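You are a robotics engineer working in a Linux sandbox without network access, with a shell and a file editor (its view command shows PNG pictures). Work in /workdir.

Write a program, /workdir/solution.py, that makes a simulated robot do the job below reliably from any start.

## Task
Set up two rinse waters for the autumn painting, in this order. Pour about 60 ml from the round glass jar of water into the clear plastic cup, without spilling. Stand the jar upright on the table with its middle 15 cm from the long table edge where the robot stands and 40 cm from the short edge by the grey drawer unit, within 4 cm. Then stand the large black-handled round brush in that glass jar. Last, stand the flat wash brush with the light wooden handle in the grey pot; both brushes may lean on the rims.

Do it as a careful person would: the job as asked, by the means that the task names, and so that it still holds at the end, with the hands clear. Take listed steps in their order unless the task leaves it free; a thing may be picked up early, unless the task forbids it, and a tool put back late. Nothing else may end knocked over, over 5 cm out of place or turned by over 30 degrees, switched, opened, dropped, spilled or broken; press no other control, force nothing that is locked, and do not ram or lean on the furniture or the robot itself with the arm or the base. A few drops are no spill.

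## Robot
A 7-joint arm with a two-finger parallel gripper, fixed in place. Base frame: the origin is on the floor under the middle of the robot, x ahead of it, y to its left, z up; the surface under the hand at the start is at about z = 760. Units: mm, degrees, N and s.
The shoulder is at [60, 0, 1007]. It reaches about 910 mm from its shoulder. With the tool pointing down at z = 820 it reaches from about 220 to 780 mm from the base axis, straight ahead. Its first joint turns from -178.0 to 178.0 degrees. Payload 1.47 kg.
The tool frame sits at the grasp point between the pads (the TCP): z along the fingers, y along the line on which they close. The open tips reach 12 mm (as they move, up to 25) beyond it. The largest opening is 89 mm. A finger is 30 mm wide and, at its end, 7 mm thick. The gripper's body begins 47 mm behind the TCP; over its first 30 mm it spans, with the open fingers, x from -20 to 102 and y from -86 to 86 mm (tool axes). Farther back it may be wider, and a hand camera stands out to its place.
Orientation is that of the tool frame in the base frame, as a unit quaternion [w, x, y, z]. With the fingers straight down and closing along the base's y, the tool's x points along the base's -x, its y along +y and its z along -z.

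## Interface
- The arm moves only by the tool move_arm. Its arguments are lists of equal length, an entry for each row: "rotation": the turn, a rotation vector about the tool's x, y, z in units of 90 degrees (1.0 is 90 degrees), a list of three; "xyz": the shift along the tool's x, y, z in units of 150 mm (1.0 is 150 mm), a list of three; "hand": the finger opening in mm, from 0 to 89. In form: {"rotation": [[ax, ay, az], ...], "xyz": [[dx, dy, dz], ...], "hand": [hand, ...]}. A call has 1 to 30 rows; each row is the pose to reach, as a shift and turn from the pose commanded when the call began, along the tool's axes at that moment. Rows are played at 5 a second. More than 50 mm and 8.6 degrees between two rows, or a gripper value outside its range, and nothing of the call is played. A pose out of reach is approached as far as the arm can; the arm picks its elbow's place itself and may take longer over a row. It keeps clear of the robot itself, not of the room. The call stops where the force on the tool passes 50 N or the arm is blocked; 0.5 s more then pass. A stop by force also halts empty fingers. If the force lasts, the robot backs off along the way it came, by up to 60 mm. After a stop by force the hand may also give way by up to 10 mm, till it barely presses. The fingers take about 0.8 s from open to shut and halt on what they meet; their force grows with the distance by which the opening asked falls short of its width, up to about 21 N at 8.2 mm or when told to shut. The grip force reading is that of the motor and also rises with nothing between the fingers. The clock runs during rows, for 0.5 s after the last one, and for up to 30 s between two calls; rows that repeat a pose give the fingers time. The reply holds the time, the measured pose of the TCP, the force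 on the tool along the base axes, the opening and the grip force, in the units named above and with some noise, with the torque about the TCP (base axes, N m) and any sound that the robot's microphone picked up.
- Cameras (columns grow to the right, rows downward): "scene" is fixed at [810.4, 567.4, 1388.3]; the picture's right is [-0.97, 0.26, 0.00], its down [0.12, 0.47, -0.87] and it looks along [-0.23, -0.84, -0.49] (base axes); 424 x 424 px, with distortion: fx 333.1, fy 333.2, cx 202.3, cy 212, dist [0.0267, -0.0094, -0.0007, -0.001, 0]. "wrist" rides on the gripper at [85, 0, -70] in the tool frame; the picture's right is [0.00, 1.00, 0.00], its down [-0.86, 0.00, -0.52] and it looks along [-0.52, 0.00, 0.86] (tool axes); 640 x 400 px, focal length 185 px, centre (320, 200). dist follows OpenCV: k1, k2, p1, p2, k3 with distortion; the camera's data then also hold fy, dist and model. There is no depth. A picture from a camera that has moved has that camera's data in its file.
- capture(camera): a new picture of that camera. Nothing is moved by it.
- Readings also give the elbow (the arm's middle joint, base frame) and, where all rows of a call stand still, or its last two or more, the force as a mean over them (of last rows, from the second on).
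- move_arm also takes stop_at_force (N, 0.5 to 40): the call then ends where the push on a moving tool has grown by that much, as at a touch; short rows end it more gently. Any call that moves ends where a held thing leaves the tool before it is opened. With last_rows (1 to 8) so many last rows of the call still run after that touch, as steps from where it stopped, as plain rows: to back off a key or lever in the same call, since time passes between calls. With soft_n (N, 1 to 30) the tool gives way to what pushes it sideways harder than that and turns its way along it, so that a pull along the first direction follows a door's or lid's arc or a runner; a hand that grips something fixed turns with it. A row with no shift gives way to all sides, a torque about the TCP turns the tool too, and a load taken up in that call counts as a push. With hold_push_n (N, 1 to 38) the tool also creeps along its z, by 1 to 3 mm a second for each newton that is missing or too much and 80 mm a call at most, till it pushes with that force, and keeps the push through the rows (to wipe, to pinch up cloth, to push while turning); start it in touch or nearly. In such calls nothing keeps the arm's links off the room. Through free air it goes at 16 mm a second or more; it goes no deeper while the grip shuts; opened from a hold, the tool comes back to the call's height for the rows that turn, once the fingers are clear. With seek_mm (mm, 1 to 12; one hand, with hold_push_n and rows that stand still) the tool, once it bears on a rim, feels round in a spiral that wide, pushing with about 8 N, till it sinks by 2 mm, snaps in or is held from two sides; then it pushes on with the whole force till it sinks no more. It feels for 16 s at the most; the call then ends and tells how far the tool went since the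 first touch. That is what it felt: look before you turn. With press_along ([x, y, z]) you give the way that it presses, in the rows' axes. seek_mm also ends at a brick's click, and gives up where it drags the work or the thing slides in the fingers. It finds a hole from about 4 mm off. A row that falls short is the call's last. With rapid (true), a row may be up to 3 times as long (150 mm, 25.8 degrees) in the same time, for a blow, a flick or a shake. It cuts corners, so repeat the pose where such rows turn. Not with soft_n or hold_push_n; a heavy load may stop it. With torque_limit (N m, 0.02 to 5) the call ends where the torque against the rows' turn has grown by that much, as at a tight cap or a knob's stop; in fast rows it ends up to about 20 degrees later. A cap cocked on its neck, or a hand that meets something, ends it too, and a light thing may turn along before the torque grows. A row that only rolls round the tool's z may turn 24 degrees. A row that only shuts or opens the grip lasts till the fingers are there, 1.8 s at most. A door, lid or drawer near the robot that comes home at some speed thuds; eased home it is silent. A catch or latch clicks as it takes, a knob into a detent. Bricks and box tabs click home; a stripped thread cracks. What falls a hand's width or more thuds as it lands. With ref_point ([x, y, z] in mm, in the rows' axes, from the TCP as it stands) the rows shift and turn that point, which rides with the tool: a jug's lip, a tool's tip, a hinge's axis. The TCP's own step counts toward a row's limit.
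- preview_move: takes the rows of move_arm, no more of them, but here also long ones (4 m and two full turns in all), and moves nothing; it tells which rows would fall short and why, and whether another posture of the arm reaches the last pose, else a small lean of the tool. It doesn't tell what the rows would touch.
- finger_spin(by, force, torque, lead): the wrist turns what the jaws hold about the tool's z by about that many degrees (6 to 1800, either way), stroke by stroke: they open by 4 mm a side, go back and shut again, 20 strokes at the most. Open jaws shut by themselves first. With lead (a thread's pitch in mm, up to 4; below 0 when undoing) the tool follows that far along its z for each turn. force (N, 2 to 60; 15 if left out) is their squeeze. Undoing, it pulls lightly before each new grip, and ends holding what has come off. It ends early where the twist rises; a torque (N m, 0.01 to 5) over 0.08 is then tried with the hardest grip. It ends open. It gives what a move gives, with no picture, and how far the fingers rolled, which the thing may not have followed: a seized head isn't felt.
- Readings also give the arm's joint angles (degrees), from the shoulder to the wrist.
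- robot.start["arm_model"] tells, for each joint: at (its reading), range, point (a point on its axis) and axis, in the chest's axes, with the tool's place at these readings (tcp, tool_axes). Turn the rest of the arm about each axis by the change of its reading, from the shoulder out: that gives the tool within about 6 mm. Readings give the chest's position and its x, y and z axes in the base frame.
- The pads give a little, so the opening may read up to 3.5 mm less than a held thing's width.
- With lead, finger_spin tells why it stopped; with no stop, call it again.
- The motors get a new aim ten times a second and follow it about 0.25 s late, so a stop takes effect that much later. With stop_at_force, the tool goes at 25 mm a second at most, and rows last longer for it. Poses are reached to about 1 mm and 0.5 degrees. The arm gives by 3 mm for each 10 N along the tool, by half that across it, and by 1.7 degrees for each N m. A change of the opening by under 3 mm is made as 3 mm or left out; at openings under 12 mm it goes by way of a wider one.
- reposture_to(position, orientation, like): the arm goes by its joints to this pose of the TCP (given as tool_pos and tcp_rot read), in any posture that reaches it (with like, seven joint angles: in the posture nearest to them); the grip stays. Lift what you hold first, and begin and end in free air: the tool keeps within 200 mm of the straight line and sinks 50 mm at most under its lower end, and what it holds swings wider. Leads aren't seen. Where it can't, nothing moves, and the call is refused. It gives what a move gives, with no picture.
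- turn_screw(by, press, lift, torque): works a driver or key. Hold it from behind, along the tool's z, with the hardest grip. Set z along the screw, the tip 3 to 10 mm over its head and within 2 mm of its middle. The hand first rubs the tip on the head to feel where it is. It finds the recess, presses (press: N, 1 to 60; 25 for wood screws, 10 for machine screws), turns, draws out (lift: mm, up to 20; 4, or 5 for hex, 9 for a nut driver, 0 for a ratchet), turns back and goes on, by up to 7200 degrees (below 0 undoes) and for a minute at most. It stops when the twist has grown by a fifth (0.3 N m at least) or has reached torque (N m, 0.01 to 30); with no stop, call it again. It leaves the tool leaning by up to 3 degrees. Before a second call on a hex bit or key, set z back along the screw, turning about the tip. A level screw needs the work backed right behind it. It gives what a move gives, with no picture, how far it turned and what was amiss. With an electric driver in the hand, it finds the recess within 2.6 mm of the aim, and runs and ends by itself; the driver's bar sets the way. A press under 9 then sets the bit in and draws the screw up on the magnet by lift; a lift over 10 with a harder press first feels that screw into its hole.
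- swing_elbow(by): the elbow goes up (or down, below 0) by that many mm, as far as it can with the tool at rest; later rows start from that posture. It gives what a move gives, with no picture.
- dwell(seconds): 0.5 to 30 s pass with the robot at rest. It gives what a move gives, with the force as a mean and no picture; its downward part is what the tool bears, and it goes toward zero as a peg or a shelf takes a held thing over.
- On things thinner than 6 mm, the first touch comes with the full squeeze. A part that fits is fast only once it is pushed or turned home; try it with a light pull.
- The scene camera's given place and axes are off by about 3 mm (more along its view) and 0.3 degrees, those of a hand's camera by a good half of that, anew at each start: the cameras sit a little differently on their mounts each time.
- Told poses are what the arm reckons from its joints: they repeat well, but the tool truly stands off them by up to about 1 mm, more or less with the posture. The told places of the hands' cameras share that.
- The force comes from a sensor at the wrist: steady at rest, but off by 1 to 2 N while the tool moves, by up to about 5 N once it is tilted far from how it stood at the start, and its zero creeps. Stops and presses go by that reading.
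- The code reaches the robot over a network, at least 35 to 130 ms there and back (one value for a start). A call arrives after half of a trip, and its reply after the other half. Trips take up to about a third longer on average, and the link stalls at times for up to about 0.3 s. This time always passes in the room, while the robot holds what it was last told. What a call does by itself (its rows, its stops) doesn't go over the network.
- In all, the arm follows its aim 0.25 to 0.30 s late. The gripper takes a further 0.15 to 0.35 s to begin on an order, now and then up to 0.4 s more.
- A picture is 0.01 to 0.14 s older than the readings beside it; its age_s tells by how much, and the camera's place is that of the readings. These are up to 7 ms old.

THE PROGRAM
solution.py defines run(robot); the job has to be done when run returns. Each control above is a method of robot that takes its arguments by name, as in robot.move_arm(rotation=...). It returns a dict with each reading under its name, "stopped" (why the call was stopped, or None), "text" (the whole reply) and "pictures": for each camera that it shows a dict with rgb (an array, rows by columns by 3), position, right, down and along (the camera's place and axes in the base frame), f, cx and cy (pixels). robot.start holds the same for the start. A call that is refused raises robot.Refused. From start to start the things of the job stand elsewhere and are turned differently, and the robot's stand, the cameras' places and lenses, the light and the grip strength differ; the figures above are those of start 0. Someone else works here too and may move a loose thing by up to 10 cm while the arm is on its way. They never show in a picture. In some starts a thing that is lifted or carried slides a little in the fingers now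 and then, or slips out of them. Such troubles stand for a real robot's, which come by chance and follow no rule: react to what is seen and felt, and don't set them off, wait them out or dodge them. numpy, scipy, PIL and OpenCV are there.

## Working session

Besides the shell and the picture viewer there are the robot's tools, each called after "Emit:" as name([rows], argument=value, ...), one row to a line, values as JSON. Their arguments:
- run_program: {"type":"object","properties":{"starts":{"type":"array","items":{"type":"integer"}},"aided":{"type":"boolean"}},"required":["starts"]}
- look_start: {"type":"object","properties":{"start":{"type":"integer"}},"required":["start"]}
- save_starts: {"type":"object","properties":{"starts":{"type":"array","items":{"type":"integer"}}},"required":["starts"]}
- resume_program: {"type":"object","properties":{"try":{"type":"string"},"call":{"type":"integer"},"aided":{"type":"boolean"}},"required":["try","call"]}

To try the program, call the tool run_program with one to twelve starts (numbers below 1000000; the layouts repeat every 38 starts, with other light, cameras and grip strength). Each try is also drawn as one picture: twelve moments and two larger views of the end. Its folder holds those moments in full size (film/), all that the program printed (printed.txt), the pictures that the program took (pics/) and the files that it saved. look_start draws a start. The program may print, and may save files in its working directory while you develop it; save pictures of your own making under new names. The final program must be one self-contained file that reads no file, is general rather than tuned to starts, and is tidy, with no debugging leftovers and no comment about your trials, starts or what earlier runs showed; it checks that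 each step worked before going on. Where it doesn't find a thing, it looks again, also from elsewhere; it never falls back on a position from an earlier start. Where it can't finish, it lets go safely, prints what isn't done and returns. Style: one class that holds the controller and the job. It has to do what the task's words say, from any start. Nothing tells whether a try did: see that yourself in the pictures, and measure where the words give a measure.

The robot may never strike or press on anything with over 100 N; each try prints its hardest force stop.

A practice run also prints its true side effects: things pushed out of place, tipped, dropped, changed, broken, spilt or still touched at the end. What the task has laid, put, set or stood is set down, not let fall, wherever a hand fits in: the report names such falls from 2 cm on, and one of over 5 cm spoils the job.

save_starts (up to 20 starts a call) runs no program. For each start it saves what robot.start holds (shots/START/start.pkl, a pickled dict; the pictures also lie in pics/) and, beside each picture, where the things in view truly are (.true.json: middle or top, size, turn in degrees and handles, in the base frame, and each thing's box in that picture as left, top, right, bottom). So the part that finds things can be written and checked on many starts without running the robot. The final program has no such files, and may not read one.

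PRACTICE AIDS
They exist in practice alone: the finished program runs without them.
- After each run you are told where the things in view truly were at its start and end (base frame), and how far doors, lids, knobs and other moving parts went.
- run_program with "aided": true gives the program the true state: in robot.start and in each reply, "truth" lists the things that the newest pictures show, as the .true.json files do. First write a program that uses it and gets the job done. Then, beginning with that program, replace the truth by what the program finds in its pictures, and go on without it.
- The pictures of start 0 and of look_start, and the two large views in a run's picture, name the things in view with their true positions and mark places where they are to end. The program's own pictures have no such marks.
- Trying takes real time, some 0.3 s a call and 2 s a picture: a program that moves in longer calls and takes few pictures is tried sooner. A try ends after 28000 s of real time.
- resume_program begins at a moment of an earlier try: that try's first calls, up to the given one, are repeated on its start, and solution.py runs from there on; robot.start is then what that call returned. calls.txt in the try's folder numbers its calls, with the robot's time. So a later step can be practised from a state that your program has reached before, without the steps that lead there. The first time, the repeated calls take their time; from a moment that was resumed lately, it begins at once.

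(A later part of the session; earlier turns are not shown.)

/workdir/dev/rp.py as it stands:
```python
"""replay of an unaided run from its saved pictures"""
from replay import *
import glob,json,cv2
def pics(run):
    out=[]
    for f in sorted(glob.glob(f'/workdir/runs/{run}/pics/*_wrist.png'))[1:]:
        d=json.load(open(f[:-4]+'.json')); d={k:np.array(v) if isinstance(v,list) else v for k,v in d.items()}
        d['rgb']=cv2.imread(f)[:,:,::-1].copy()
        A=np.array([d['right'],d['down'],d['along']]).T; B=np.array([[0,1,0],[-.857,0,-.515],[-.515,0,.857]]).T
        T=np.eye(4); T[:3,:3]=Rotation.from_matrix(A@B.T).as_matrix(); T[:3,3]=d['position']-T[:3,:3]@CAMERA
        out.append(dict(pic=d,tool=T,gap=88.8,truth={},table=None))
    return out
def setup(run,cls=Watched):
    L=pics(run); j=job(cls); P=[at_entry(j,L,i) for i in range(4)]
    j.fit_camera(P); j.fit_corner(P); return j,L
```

Emit:
run_program(starts=[292626,841641,878776,892497,906178,919898,933617,947338,278591,739367,464018,464059])

```text
start 292626: the program ran to its end; ended at 214 s after 106 calls; force stops 0; side effects: none; picture: runs/049_start292626/film.png
truly, at the start (base frame, mm): glass water jar middle [802.0, -158.0, 808.0], turned 44.0 degrees; clear plastic cup middle [366.0, 185.0, 808.0], turned -152.0 degrees; painting table front top [375.0, 230.0, 760.0], turned -90.0 degrees; large round brush middle [567.0, 75.0, 766.0], turned 82.0 degrees; flat wash brush middle [630.0, -500.0, 766.0], turned 86.0 degrees; grey brush pot middle [295.0, -524.0, 820.0], turned -78.0 degrees
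truly, at the end (base frame, mm): glass water jar middle [390.0, -257.0, 808.0], turned 60.0 degrees; clear plastic cup middle [366.0, 185.0, 808.0], turned -152.0 degrees; painting table front top [375.0, 230.0, 760.0], turned -90.0 degrees; large round brush middle [366.0, -278.0, 866.0], turned 45.0 degrees; flat wash brush middle [315.0, -524.0, 854.0], turned -1.0 degrees; grey brush pot middle [295.0, -524.0, 820.0], turned -78.0 degrees; colour swatch panel middle [570.0, -290.0, 762.0], turned -93.0 degrees
truly, parts that move: water spray bottle trigger turns from 0 (shut) to 20 (open) degrees: -0 at the start, -0 to -0 on the way, -0 at the end; easel frame turns from 33 (shut) to 60 (open) degrees: 33.2 at the start, 33.2 to 33.2 on the way, 33.2 at the end; dial turns from 0 (shut) to 355 (open) degrees: 0 at the start, 0 to 0 on the way, 0 at the end
Done, with about 59 ml in the cup.

start 841641: the program ran to its end; ended at 248 s after 120 calls; force stops 0; side effects: none; picture: runs/049_start841641/film.png
truly, at the start (base frame, mm): glass water jar middle [949.0, -8.0, 808.0], turned -118.0 degrees; clear plastic cup middle [397.0, 128.0, 808.0], turned 129.0 degrees; painting table front top [325.0, 480.0, 760.0], turned -90.0 degrees; large round brush middle [517.0, 325.0, 766.0], turned 82.0 degrees; flat wash brush middle [442.0, -309.0, 766.0], turned -90.0 degrees; grey brush pot middle [356.0, -257.0, 820.0], turned 107.0 degrees
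truly, at the end (base frame, mm): glass water jar middle [341.0, -10.0, 808.0], turned 42.0 degrees; clear plastic cup middle [397.0, 128.0, 808.0], turned 129.0 degrees; painting table front top [325.0, 480.0, 760.0], turned -90.0 degrees; large round brush middle [331.0, -41.0, 866.0], turned 75.0 degrees; flat wash brush middle [344.0, -274.0, 854.0], turned -121.0 degrees; grey brush pot middle [356.0, -257.0, 820.0], turned 107.0 degrees; colour swatch panel middle [520.0, -40.0, 762.0], turned -93.0 degrees
truly, parts that move: water spray bottle trigger turns from 0 (shut) to 20 (open) degrees: -0 at the start, -0 to -0 on the way, -0 at the end; dial turns from 0 (shut) to 355 (open) degrees: 0 at the start, 0 to 0 on the way, 0 at the end; easel frame turns from 33 (shut) to 60 (open) degrees: 33.2 at the start, 33.2 to 33.2 on the way, 33.2 at the end; easel top clamp slides from 0 (shut) to 85 (open) mm: -0 at the start, -0 to -0 on the way, -0 at the end; easel prop turns from 0 (shut) to -30 (open) degrees: 0.2 at the start, 0.2 to 0.2 on the way, 0.2 at the end
Setback: the round brush is not where it was
Done, with about 64 ml in the cup.

start 878776: the program ran to its end; ended at 311 s after 155 calls; force stops 0; side effects: none; picture: runs/049_start878776/film.png
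truly, at the start (base frame, mm): glass water jar middle [802.0, -158.0, 808.0], turned 44.0 degrees; clear plastic cup middle [366.0, 185.0, 808.0], turned -152.0 degrees; painting table front top [375.0, 230.0, 760.0], turned -90.0 degrees; large round brush middle [567.0, 75.0, 766.0], turned 82.0 degrees; flat wash brush middle [630.0, -500.0, 766.0], turned 86.0 degrees; grey brush pot middle [295.0, -524.0, 820.0], turned -78.0 degrees
truly, at the end (base frame, mm): glass water jar middle [389.0, -260.0, 808.0], turned 72.0 degrees; clear plastic cup middle [366.0, 185.0, 808.0], turned -152.0 degrees; painting table front top [375.0, 230.0, 760.0], turned -90.0 degrees; large round brush middle [367.0, -282.0, 865.0], turned 46.0 degrees; flat wash brush middle [280.0, -540.0, 854.0], turned -121.0 degrees; grey brush pot middle [294.0, -524.0, 820.0], turned -77.0 degrees; colour swatch panel middle [570.0, -290.0, 762.0], turned -93.0 degrees
truly, parts that move: water spray bottle trigger turns from 0 (shut) to 20 (open) degrees: -0 at the start, -0 to -0 on the way, -0 at the end; easel frame turns from 33 (shut) to 60 (open) degrees: 33.2 at the start, 33.2 to 33.2 on the way, 33.2 at the end; easel top clamp slides from 0 (shut) to 85 (open) mm: -0 at the start, -0 to -0 on the way, -0 at the end; dial turns from 0 (shut) to 355 (open) degrees: 0 at the start, 0 to 0 on the way, 0 at the end
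Setback: the flat brush is not where it was
Setback: the flat brush left the fingers
Setback: the flat brush left the fingers
Done, with about 55 ml in the cup.

start 892497: the program ran to its end; ended at 367 s after 191 calls; force stops 0; side effects: none; picture: runs/049_start892497/film.png
truly, at the start (base frame, mm): glass water jar middle [918.0, -8.0, 808.0], turned 152.0 degrees; clear plastic cup middle [372.0, -168.0, 808.0], turned -131.0 degrees; painting table front top [325.0, 180.0, 760.0], turned -90.0 degrees; large round brush middle [517.0, 25.0, 766.0], turned 82.0 degrees; flat wash brush middle [603.0, -568.0, 766.0], turned 95.0 degrees; grey brush pot middle [368.0, -581.0, 820.0], turned 110.0 degrees; colour swatch panel middle [520.0, -340.0, 762.0], turned -93.0 degrees
truly, at the end (base frame, mm): glass water jar middle [341.0, -310.0, 808.0], turned 159.0 degrees; clear plastic cup middle [372.0, -168.0, 808.0], turned -131.0 degrees; painting table front top [325.0, 180.0, 760.0], turned -90.0 degrees; large round brush middle [320.0, -333.0, 866.0], turned 47.0 degrees; flat wash brush middle [389.0, -579.0, 854.0], turned 16.0 degrees; grey brush pot middle [368.0, -581.0, 820.0], turned 110.0 degrees; colour swatch panel middle [520.0, -340.0, 762.0], turned -93.0 degrees
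truly, parts that move: easel top clamp slides from 0 (shut) to 85 (open) mm: -0 at the start, -0 to -0 on the way, -0 at the end; easel frame turns from 33 (shut) to 60 (open) degrees: 33.2 at the start, 33.2 to 33.2 on the way, 33.2 at the end; easel prop turns from 0 (shut) to -30 (open) degrees: 0.2 at the start, 0.2 to 0.2 on the way, 0.2 at the end; water spray bottle trigger turns from 0 (shut) to 20 (open) degrees: -0 at the start, -0 to -0 on the way, -0 at the end; dial turns from 0 (shut) to 355 (open) degrees: 0 at the start, 0 to 0 on the way, 0 at the end
Setback: the jar left the fingers
Setback: the round brush left the fingers
Setback: the round brush left the fingers
Setback: the flat brush left the fingers
Done, with about 60 ml in the cup.

start 906178: the program ran to its end; ended at 233 s after 114 calls; force stops 0; side effects: none; picture: runs/049_start906178/film.png
truly, at the start (base frame, mm): glass water jar middle [958.0, -54.0, 808.0], turned -94.0 degrees; clear plastic cup middle [284.0, -84.0, 808.0], turned 61.0 degrees; painting table front top [325.0, 280.0, 760.0], turned -90.0 degrees; large round brush middle [517.0, 125.0, 766.0], turned 82.0 degrees; flat wash brush middle [580.0, -450.0, 766.0], turned 86.0 degrees; grey brush pot middle [346.0, -462.0, 820.0], turned -27.0 degrees
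truly, at the end (base frame, mm): glass water jar middle [341.0, -209.0, 808.0], turned 121.0 degrees; clear plastic cup middle [284.0, -84.0, 808.0], turned 61.0 degrees; painting table front top [325.0, 280.0, 760.0], turned -90.0 degrees; large round brush middle [318.0, -231.0, 865.0], turned 45.0 degrees; flat wash brush middle [330.0, -475.0, 854.0], turned -134.0 degrees; grey brush pot middle [346.0, -462.0, 820.0], turned -27.0 degrees; colour swatch panel middle [520.0, -240.0, 762.0], turned -93.0 degrees; rigger brush middle [490.0, -450.0, 763.0], turned 88.0 degrees; fine round brush middle [535.0, -450.0, 763.0], turned 93.0 degrees
truly, parts that move: easel top clamp slides from 0 (shut) to 85 (open) mm: -0 at the start, -0 to -0 on the way, -0 at the end; easel frame turns from 33 (shut) to 60 (open) degrees: 33.2 at the start, 33.2 to 33.2 on the way, 33.2 at the end; water spray bottle trigger turns from 0 (shut) to 20 (open) degrees: -0 at the start, -0 to -0 on the way, -0 at the end; dial turns from 0 (shut) to 355 (open) degrees: 0 at the start, 0 to 0 on the way, 0 at the end
Done, with about 61 ml in the cup.

start 919898: the program ran to its end; ended at 213 s after 108 calls; force stops 0; side effects: none; picture: runs/049_start919898/film.png
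truly, at the start (base frame, mm): glass water jar middle [905.0, -211.0, 808.0], turned -142.0 degrees; clear plastic cup middle [398.0, -139.0, 808.0], turned -83.0 degrees; painting table front top [325.0, 180.0, 760.0], turned -90.0 degrees; large round brush middle [517.0, 25.0, 766.0], turned 82.0 degrees; flat wash brush middle [580.0, -550.0, 766.0], turned 86.0 degrees; grey brush pot middle [404.0, -581.0, 820.0], turned 170.0 degrees; colour swatch panel middle [520.0, -340.0, 762.0], turned -93.0 degrees
truly, at the end (base frame, mm): glass water jar middle [342.0, -311.0, 808.0], turned -116.0 degrees; clear plastic cup middle [398.0, -139.0, 808.0], turned -83.0 degrees; painting table front top [325.0, 180.0, 760.0], turned -90.0 degrees; large round brush middle [315.0, -327.0, 866.0], turned 32.0 degrees; flat wash brush middle [424.0, -584.0, 854.0], turned 0.0 degrees; grey brush pot middle [404.0, -581.0, 820.0], turned 170.0 degrees; colour swatch panel middle [520.0, -340.0, 762.0], turned -93.0 degrees
truly, parts that move: water spray bottle trigger turns from 0 (shut) to 20 (open) degrees: -0 at the start, -0 to -0 on the way, -0 at the end; easel frame turns from 33 (shut) to 60 (open) degrees: 33.2 at the start, 33.2 to 33.2 on the way, 33.2 at the end; easel top clamp slides from 0 (shut) to 85 (open) mm: -0 at the start, -0 to -0 on the way, -0 at the end; dial turns from 0 (shut) to 355 (open) degrees: 0 at the start, 0 to 0 on the way, 0 at the end
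Done, with about 60 ml in the cup.

start 933617: the program ran to its end; ended at 230 s after 118 calls; force stops 0; side effects: none; picture: runs/049_start933617/film.png
truly, at the start (base frame, mm): glass water jar middle [771.0, -171.0, 808.0], turned 94.0 degrees; clear plastic cup middle [379.0, -113.0, 808.0], turned -173.0 degrees; painting table front top [325.0, 230.0, 760.0], turned -90.0 degrees; large round brush middle [517.0, 75.0, 766.0], turned 82.0 degrees; flat wash brush middle [580.0, -500.0, 766.0], turned 86.0 degrees; grey brush pot middle [373.0, -571.0, 820.0], turned 161.0 degrees; colour swatch panel middle [520.0, -290.0, 762.0], turned -93.0 degrees; water spray bottle trigger middle [709.0, -551.0, 940.0], turned to -0.0 degrees (shut 0.0, open 20.0); rigger brush middle [490.0, -500.0, 763.0], turned 88.0 degrees; fine round brush middle [535.0, -500.0, 763.0], turned 93.0 degrees; blue wash dish middle [690.0, -300.0, 781.0], turned -90.0 degrees
truly, at the end (base frame, mm): glass water jar middle [341.0, -259.0, 808.0], turned 127.0 degrees; clear plastic cup middle [379.0, -113.0, 808.0], turned -173.0 degrees; painting table front top [325.0, 230.0, 760.0], turned -90.0 degrees; large round brush middle [313.0, -273.0, 866.0], turned 30.0 degrees; flat wash brush middle [394.0, -571.0, 854.0], turned 1.0 degrees; grey brush pot middle [374.0, -571.0, 820.0], turned 161.0 degrees; colour swatch panel middle [520.0, -290.0, 762.0], turned -93.0 degrees
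truly, parts that move: water spray bottle trigger turns from 0 (shut) to 20 (open) degrees: -0 at the start, -0 to -0 on the way, -0 at the end; easel frame turns from 33 (shut) to 60 (open) degrees: 33.2 at the start, 33.2 to 33.2 on the way, 33.2 at the end; easel top clamp slides from 0 (shut) to 85 (open) mm: -0 at the start, -0 to -0 on the way, -0 at the end; easel prop turns from 0 (shut) to -30 (open) degrees: 0.2 at the start, 0.2 to 0.2 on the way, 0.2 at the end; dial turns from 0 (shut) to 355 (open) degrees: 0 at the start, 0 to 0 on the way, 0 at the end
Setback: the round brush is not where it was
Done, with about 59 ml in the cup.

start 947338: the program ran to its end; ended at 214 s after 108 calls; force stops 0; side effects: none; picture: runs/049_start947338/film.png
truly, at the start (base frame, mm): glass water jar middle [830.0, -231.0, 808.0], turned -166.0 degrees; clear plastic cup middle [335.0, 77.0, 808.0], turned 20.0 degrees; painting table front top [325.0, 180.0, 760.0], turned -90.0 degrees; large round brush middle [517.0, 25.0, 766.0], turned 82.0 degrees; flat wash brush middle [605.0, -594.0, 766.0], turned 90.0 degrees; grey brush pot middle [238.0, -497.0, 820.0], turned -78.0 degrees
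truly, at the end (base frame, mm): glass water jar middle [339.0, -307.0, 808.0], turned 105.0 degrees; clear plastic cup middle [335.0, 77.0, 808.0], turned 20.0 degrees; painting table front top [325.0, 180.0, 760.0], turned -90.0 degrees; large round brush middle [318.0, -330.0, 866.0], turned 46.0 degrees; flat wash brush middle [225.0, -512.0, 854.0], turned -134.0 degrees; grey brush pot middle [238.0, -497.0, 820.0], turned -78.0 degrees; colour swatch panel middle [520.0, -340.0, 762.0], turned -93.0 degrees
truly, parts that move: water spray bottle trigger turns from 0 (shut) to 20 (open) degrees: -0 at the start, -0 to -0 on the way, -0 at the end; easel frame turns from 33 (shut) to 60 (open) degrees: 33.2 at the start, 33.2 to 33.2 on the way, 33.2 at the end; dial turns from 0 (shut) to 355 (open) degrees: 0 at the start, 0 to 0 on the way, 0 at the end
Done, with about 58 ml in the cup.

start 278591: the program ran to its end; ended at 240 s after 117 calls; force stops 0; side effects: none; picture: runs/049_start278591/film.png
truly, at the start (base frame, mm): glass water jar middle [940.0, -112.0, 808.0], turned 38.0 degrees; clear plastic cup middle [389.0, -190.0, 808.0], turned -2.0 degrees; painting table front top [325.0, 180.0, 760.0], turned -90.0 degrees; large round brush middle [517.0, 25.0, 766.0], turned 82.0 degrees; flat wash brush middle [447.0, -696.0, 766.0], turned -1.0 degrees; grey brush pot middle [242.0, -613.0, 820.0], turned -80.0 degrees; rigger brush middle [490.0, -550.0, 763.0], turned 88.0 degrees
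truly, at the end (base frame, mm): glass water jar middle [342.0, -310.0, 808.0], turned 83.0 degrees; clear plastic cup middle [389.0, -190.0, 808.0], turned -2.0 degrees; painting table front top [325.0, 180.0, 760.0], turned -90.0 degrees; large round brush middle [314.0, -325.0, 865.0], turned 31.0 degrees; flat wash brush middle [223.0, -631.0, 859.0], turned 46.0 degrees; grey brush pot middle [242.0, -613.0, 820.0], turned -80.0 degrees; colour swatch panel middle [520.0, -340.0, 762.0], turned -93.0 degrees
truly, parts that move: easel top clamp slides from 0 (shut) to 85 (open) mm: -0 at the start, -0 to -0 on the way, -0 at the end; water spray bottle trigger turns from 0 (shut) to 20 (open) degrees: -0 at the start, -0 to -0 on the way, -0 at the end; easel frame turns from 33 (shut) to 60 (open) degrees: 33.2 at the start, 33.2 to 33.2 on the way, 33.2 at the end; easel prop turns from 0 (shut) to -30 (open) degrees: 0.2 at the start, 0.2 to 0.2 on the way, 0.2 at the end
Done, with about 59 ml in the cup.

start 739367: the program ran to its end; ended at 245 s after 125 calls; force stops 0; side effects: none; picture: runs/049_start739367/film.png
truly, at the start (base frame, mm): glass water jar middle [787.0, -150.0, 808.0], turned -8.0 degrees; clear plastic cup middle [268.0, -50.0, 808.0], turned 116.0 degrees; painting table front top [325.0, 230.0, 760.0], turned -90.0 degrees; large round brush middle [517.0, 75.0, 766.0], turned 82.0 degrees; flat wash brush middle [448.0, -417.0, 766.0], turned -89.0 degrees; grey brush pot middle [285.0, -416.0, 820.0], turned 102.0 degrees; colour swatch panel middle [520.0, -290.0, 762.0], turned -93.0 degrees
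truly, at the end (base frame, mm): glass water jar middle [342.0, -260.0, 808.0], turned -92.0 degrees; clear plastic cup middle [268.0, -50.0, 808.0], turned 116.0 degrees; painting table front top [325.0, 230.0, 760.0], turned -90.0 degrees; large round brush middle [315.0, -277.0, 865.0], turned 31.0 degrees; flat wash brush middle [266.0, -426.0, 854.0], turned -150.0 degrees; grey brush pot middle [284.0, -417.0, 820.0], turned 102.0 degrees; colour swatch panel middle [520.0, -290.0, 762.0], turned -93.0 degrees
truly, parts that move: water spray bottle trigger turns from 0 (shut) to 20 (open) degrees: -0 at the start, -0 to -0 on the way, -0 at the end; easel frame turns from 33 (shut) to 60 (open) degrees: 33.2 at the start, 33.2 to 33.2 on the way, 33.2 at the end; easel top clamp slides from 0 (shut) to 85 (open) mm: -0 at the start, -0 to -0 on the way, -0 at the end; easel prop turns from 0 (shut) to -30 (open) degrees: 0.2 at the start, 0.2 to 0.2 on the way, 0.2 at the end; dial turns from 0 (shut) to 355 (open) degrees: 0 at the start, 0 to 0 on the way, 0 at the end
Setback: the round brush is not where it was
Done, with about 61 ml in the cup.

start 464018: the program ran to its end; ended at 235 s after 127 calls; force stops 0; side effects: none; picture: runs/049_start464018/film.png
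truly, at the start (base frame, mm): glass water jar middle [943.0, 16.0, 808.0], turned 151.0 degrees; clear plastic cup middle [377.0, -277.0, 808.0], turned -123.0 degrees; painting table front top [325.0, 80.0, 760.0], turned -90.0 degrees; large round brush middle [517.0, -75.0, 766.0], turned 82.0 degrees; flat wash brush middle [580.0, -650.0, 766.0], turned 86.0 degrees; grey brush pot middle [328.0, -712.0, 820.0], turned 7.0 degrees
truly, at the end (base frame, mm): glass water jar middle [339.0, -413.0, 808.0], turned 157.0 degrees; clear plastic cup middle [377.0, -277.0, 808.0], turned -123.0 degrees; painting table front top [325.0, 80.0, 760.0], turned -90.0 degrees; large round brush middle [318.0, -437.0, 866.0], turned 46.0 degrees; flat wash brush middle [348.0, -711.0, 854.0], turned -2.0 degrees; grey brush pot middle [328.0, -712.0, 820.0], turned 7.0 degrees; colour swatch panel middle [520.0, -440.0, 762.0], turned -93.0 degrees
truly, parts that move: easel top clamp slides from 0 (shut) to 85 (open) mm: -0 at the start, -0 to -0 on the way, -0 at the end; easel prop turns from 0 (shut) to -30 (open) degrees: 0.2 at the start, 0.2 to 0.2 on the way, 0.2 at the end; easel frame turns from 33 (shut) to 60 (open) degrees: 33.2 at the start, 33.2 to 33.2 on the way, 33.2 at the end; water spray bottle trigger turns from 0 (shut) to 20 (open) degrees: -0 at the start, -0 to -0 on the way, -0 at the end; dial turns from 0 (shut) to 355 (open) degrees: 0 at the start, 0 to 0 on the way, 0 at the end
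Setback: the round brush is not where it was
Done, with about 60 ml in the cup.

start 464059: the program ran to its end; ended at 224 s after 108 calls; force stops 0; side effects: none; picture: runs/049_start464059/film.png
truly, at the start (base frame, mm): glass water jar middle [757.0, -146.0, 808.0], turned 5.0 degrees; clear plastic cup middle [297.0, 130.0, 808.0], turned 9.0 degrees; painting table front top [325.0, 230.0, 760.0], turned -90.0 degrees; large round brush middle [517.0, 75.0, 766.0], turned 82.0 degrees; flat wash brush middle [580.0, -500.0, 766.0], turned 86.0 degrees; grey brush pot middle [237.0, -423.0, 820.0], turned 3.0 degrees; colour swatch panel middle [520.0, -290.0, 762.0], turned -93.0 degrees
truly, at the end (base frame, mm): glass water jar middle [341.0, -258.0, 808.0], turned -106.0 degrees; clear plastic cup middle [297.0, 130.0, 808.0], turned 9.0 degrees; painting table front top [325.0, 230.0, 760.0], turned -90.0 degrees; large round brush middle [319.0, -281.0, 865.0], turned 47.0 degrees; flat wash brush middle [217.0, -425.0, 854.0], turned -165.0 degrees; grey brush pot middle [237.0, -423.0, 820.0], turned 3.0 degrees; colour swatch panel middle [520.0, -290.0, 762.0], turned -93.0 degrees
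truly, parts that move: water spray bottle trigger turns from 0 (shut) to 20 (open) degrees: -0 at the start, -0 to -0 on the way, -0 at the end; easel frame turns from 33 (shut) to 60 (open) degrees: 33.2 at the start, 33.2 to 33.2 on the way, 33.2 at the end; easel top clamp slides from 0 (shut) to 85 (open) mm: -0 at the start, -0 to -0 on the way, -0 at the end; dial turns from 0 (shut) to 355 (open) degrees: 0 at the start, 0 to 0 on the way, 0 at the end
Done, with about 60 ml in the cup.
```

```bash
cd /workdir/dev && timeout 550 python t34.py 049 "{292626:(366,185),841641:(397,128),878776:(366,185),892497:(372,-168),906178:(284,-84),919898:(398,-139),933617:(379,-113),947338:(335,77),278591:(389,-190),739367:(268,-50),464018:(377,-277),464059:(297,130)}" 2>&1 | tail -20; cd /workdir; for d in runs/048_* runs/049_*; do cmp $d/solution.py solution.py; done; cmp dev/main.py solution.py && echo same
```

```text
049_start292626 [(10, None), (11, None), (12, 44), (13, 59)]
049_start841641 [(10, None), (11, None), (12, 44), (13, 65)]
049_start878776 [(10, None), (11, None), (12, 43), (13, 56)]
049_start892497 [(15, None), (18, None), (19, None), (20, 41), (21, 62)]
049_start906178 [(11, 0), (12, 0), (14, 64)]
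049_start919898 [(10, None), (11, None), (12, 43), (13, 62)]
049_start933617 [(10, None), (11, None), (12, 42), (13, 61)]
049_start947338 [(10, None), (12, 47), (13, 58)]
049_start278591 [(11, None), (14, None), (15, None), (16, 40), (17, 59)]
049_start739367 [(11, None), (12, None), (13, 44), (14, 62)]
049_start464018 [(11, None), (14, None), (15, None), (16, 50), (17, 62)]
049_start464059 [(10, None), (11, None), (12, 42), (13, 61)]
same
```

View /workdir/runs/049_start892497/film.png

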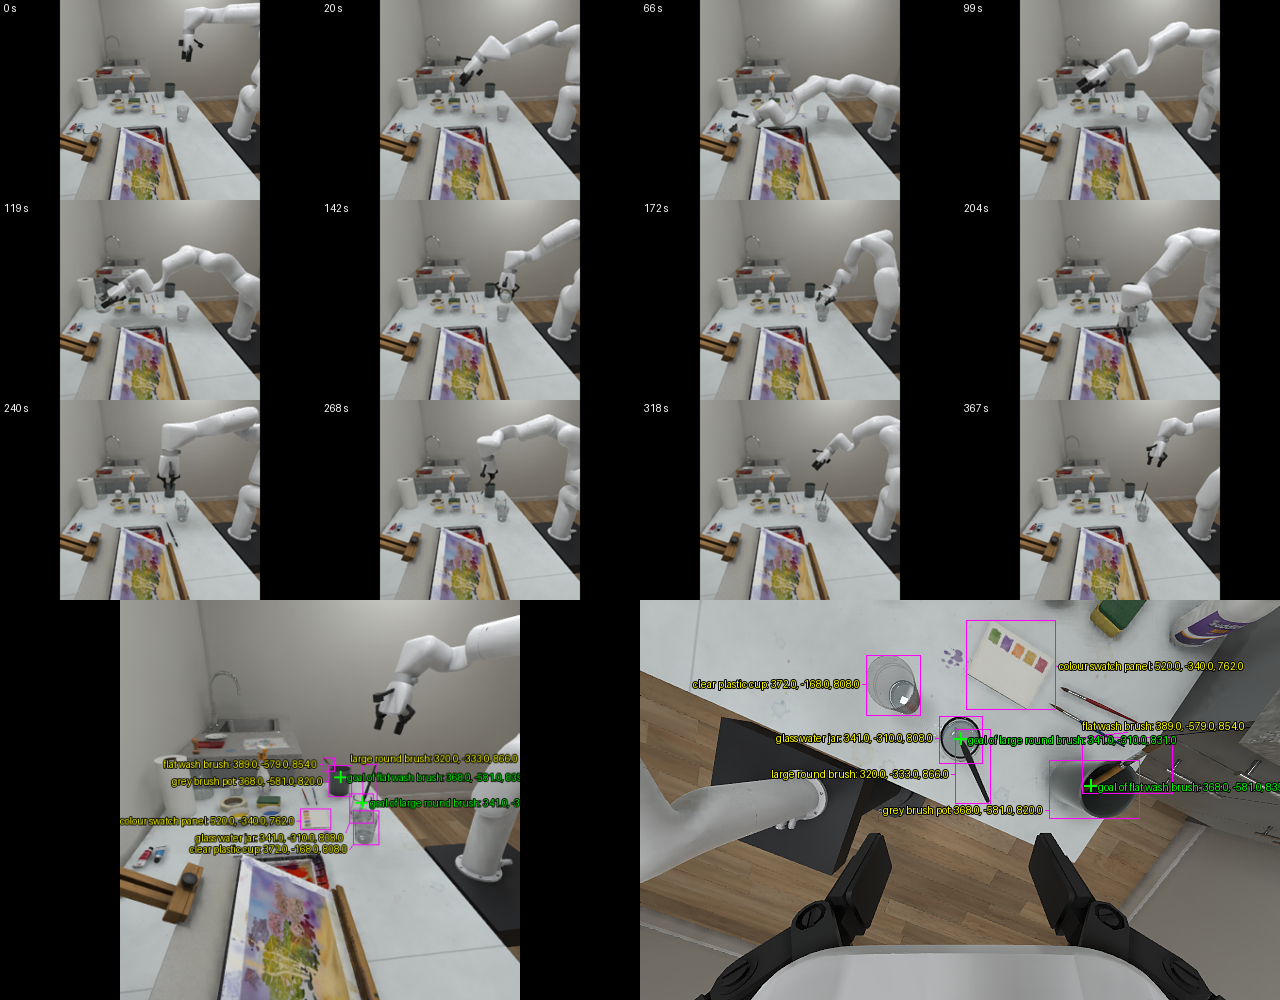

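View /workdir/m.png

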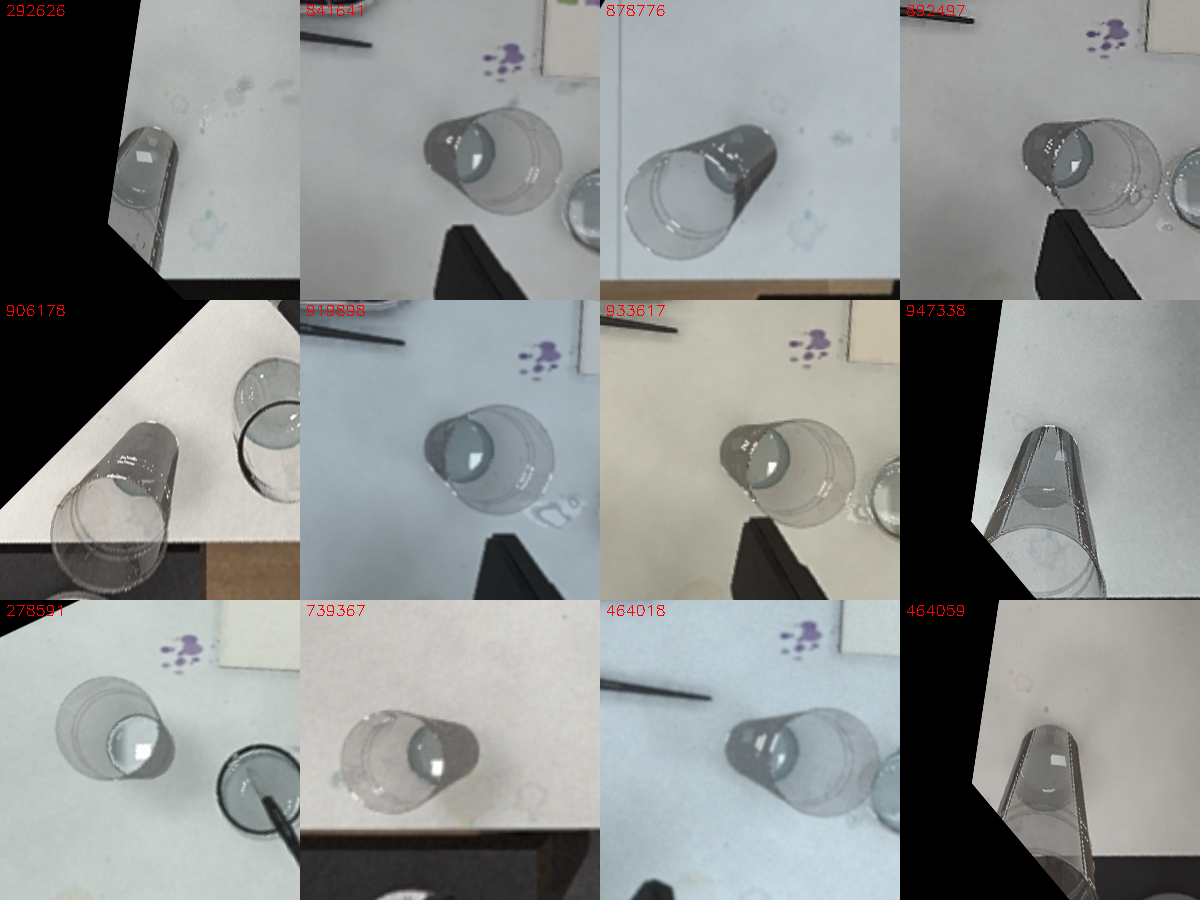

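View /workdir/m2.png

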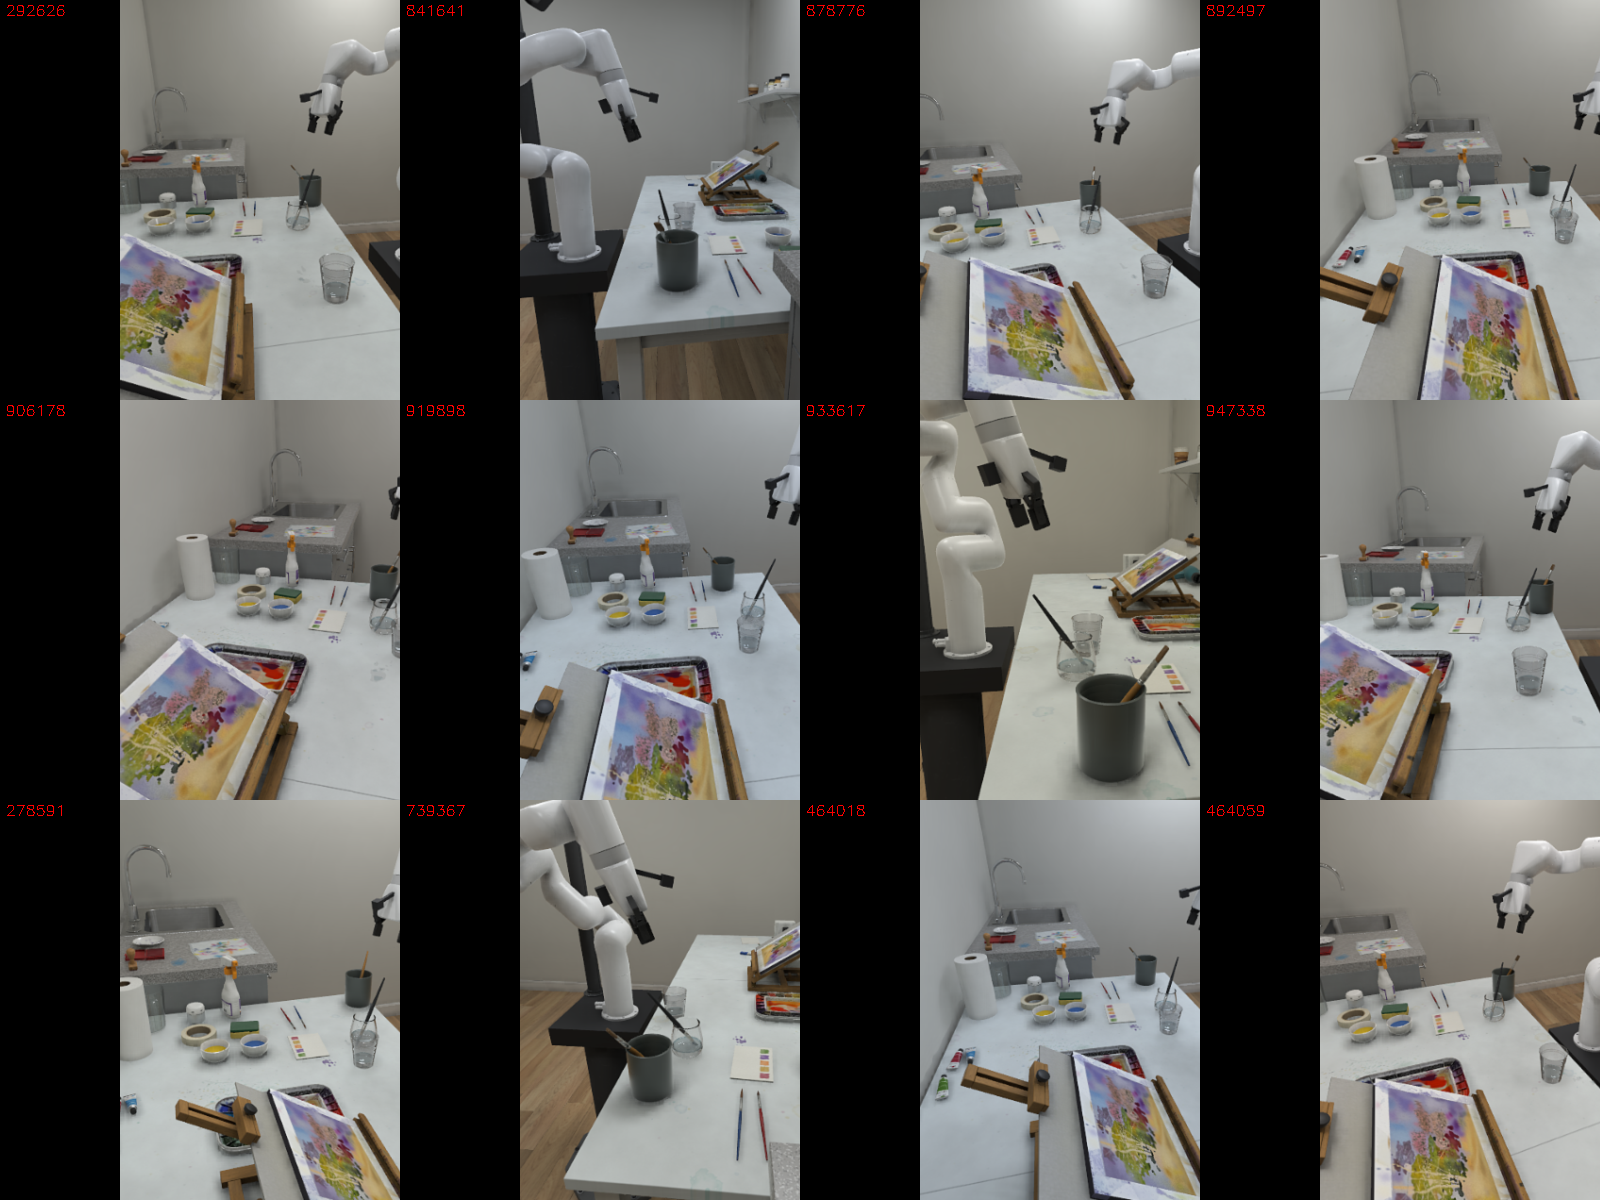

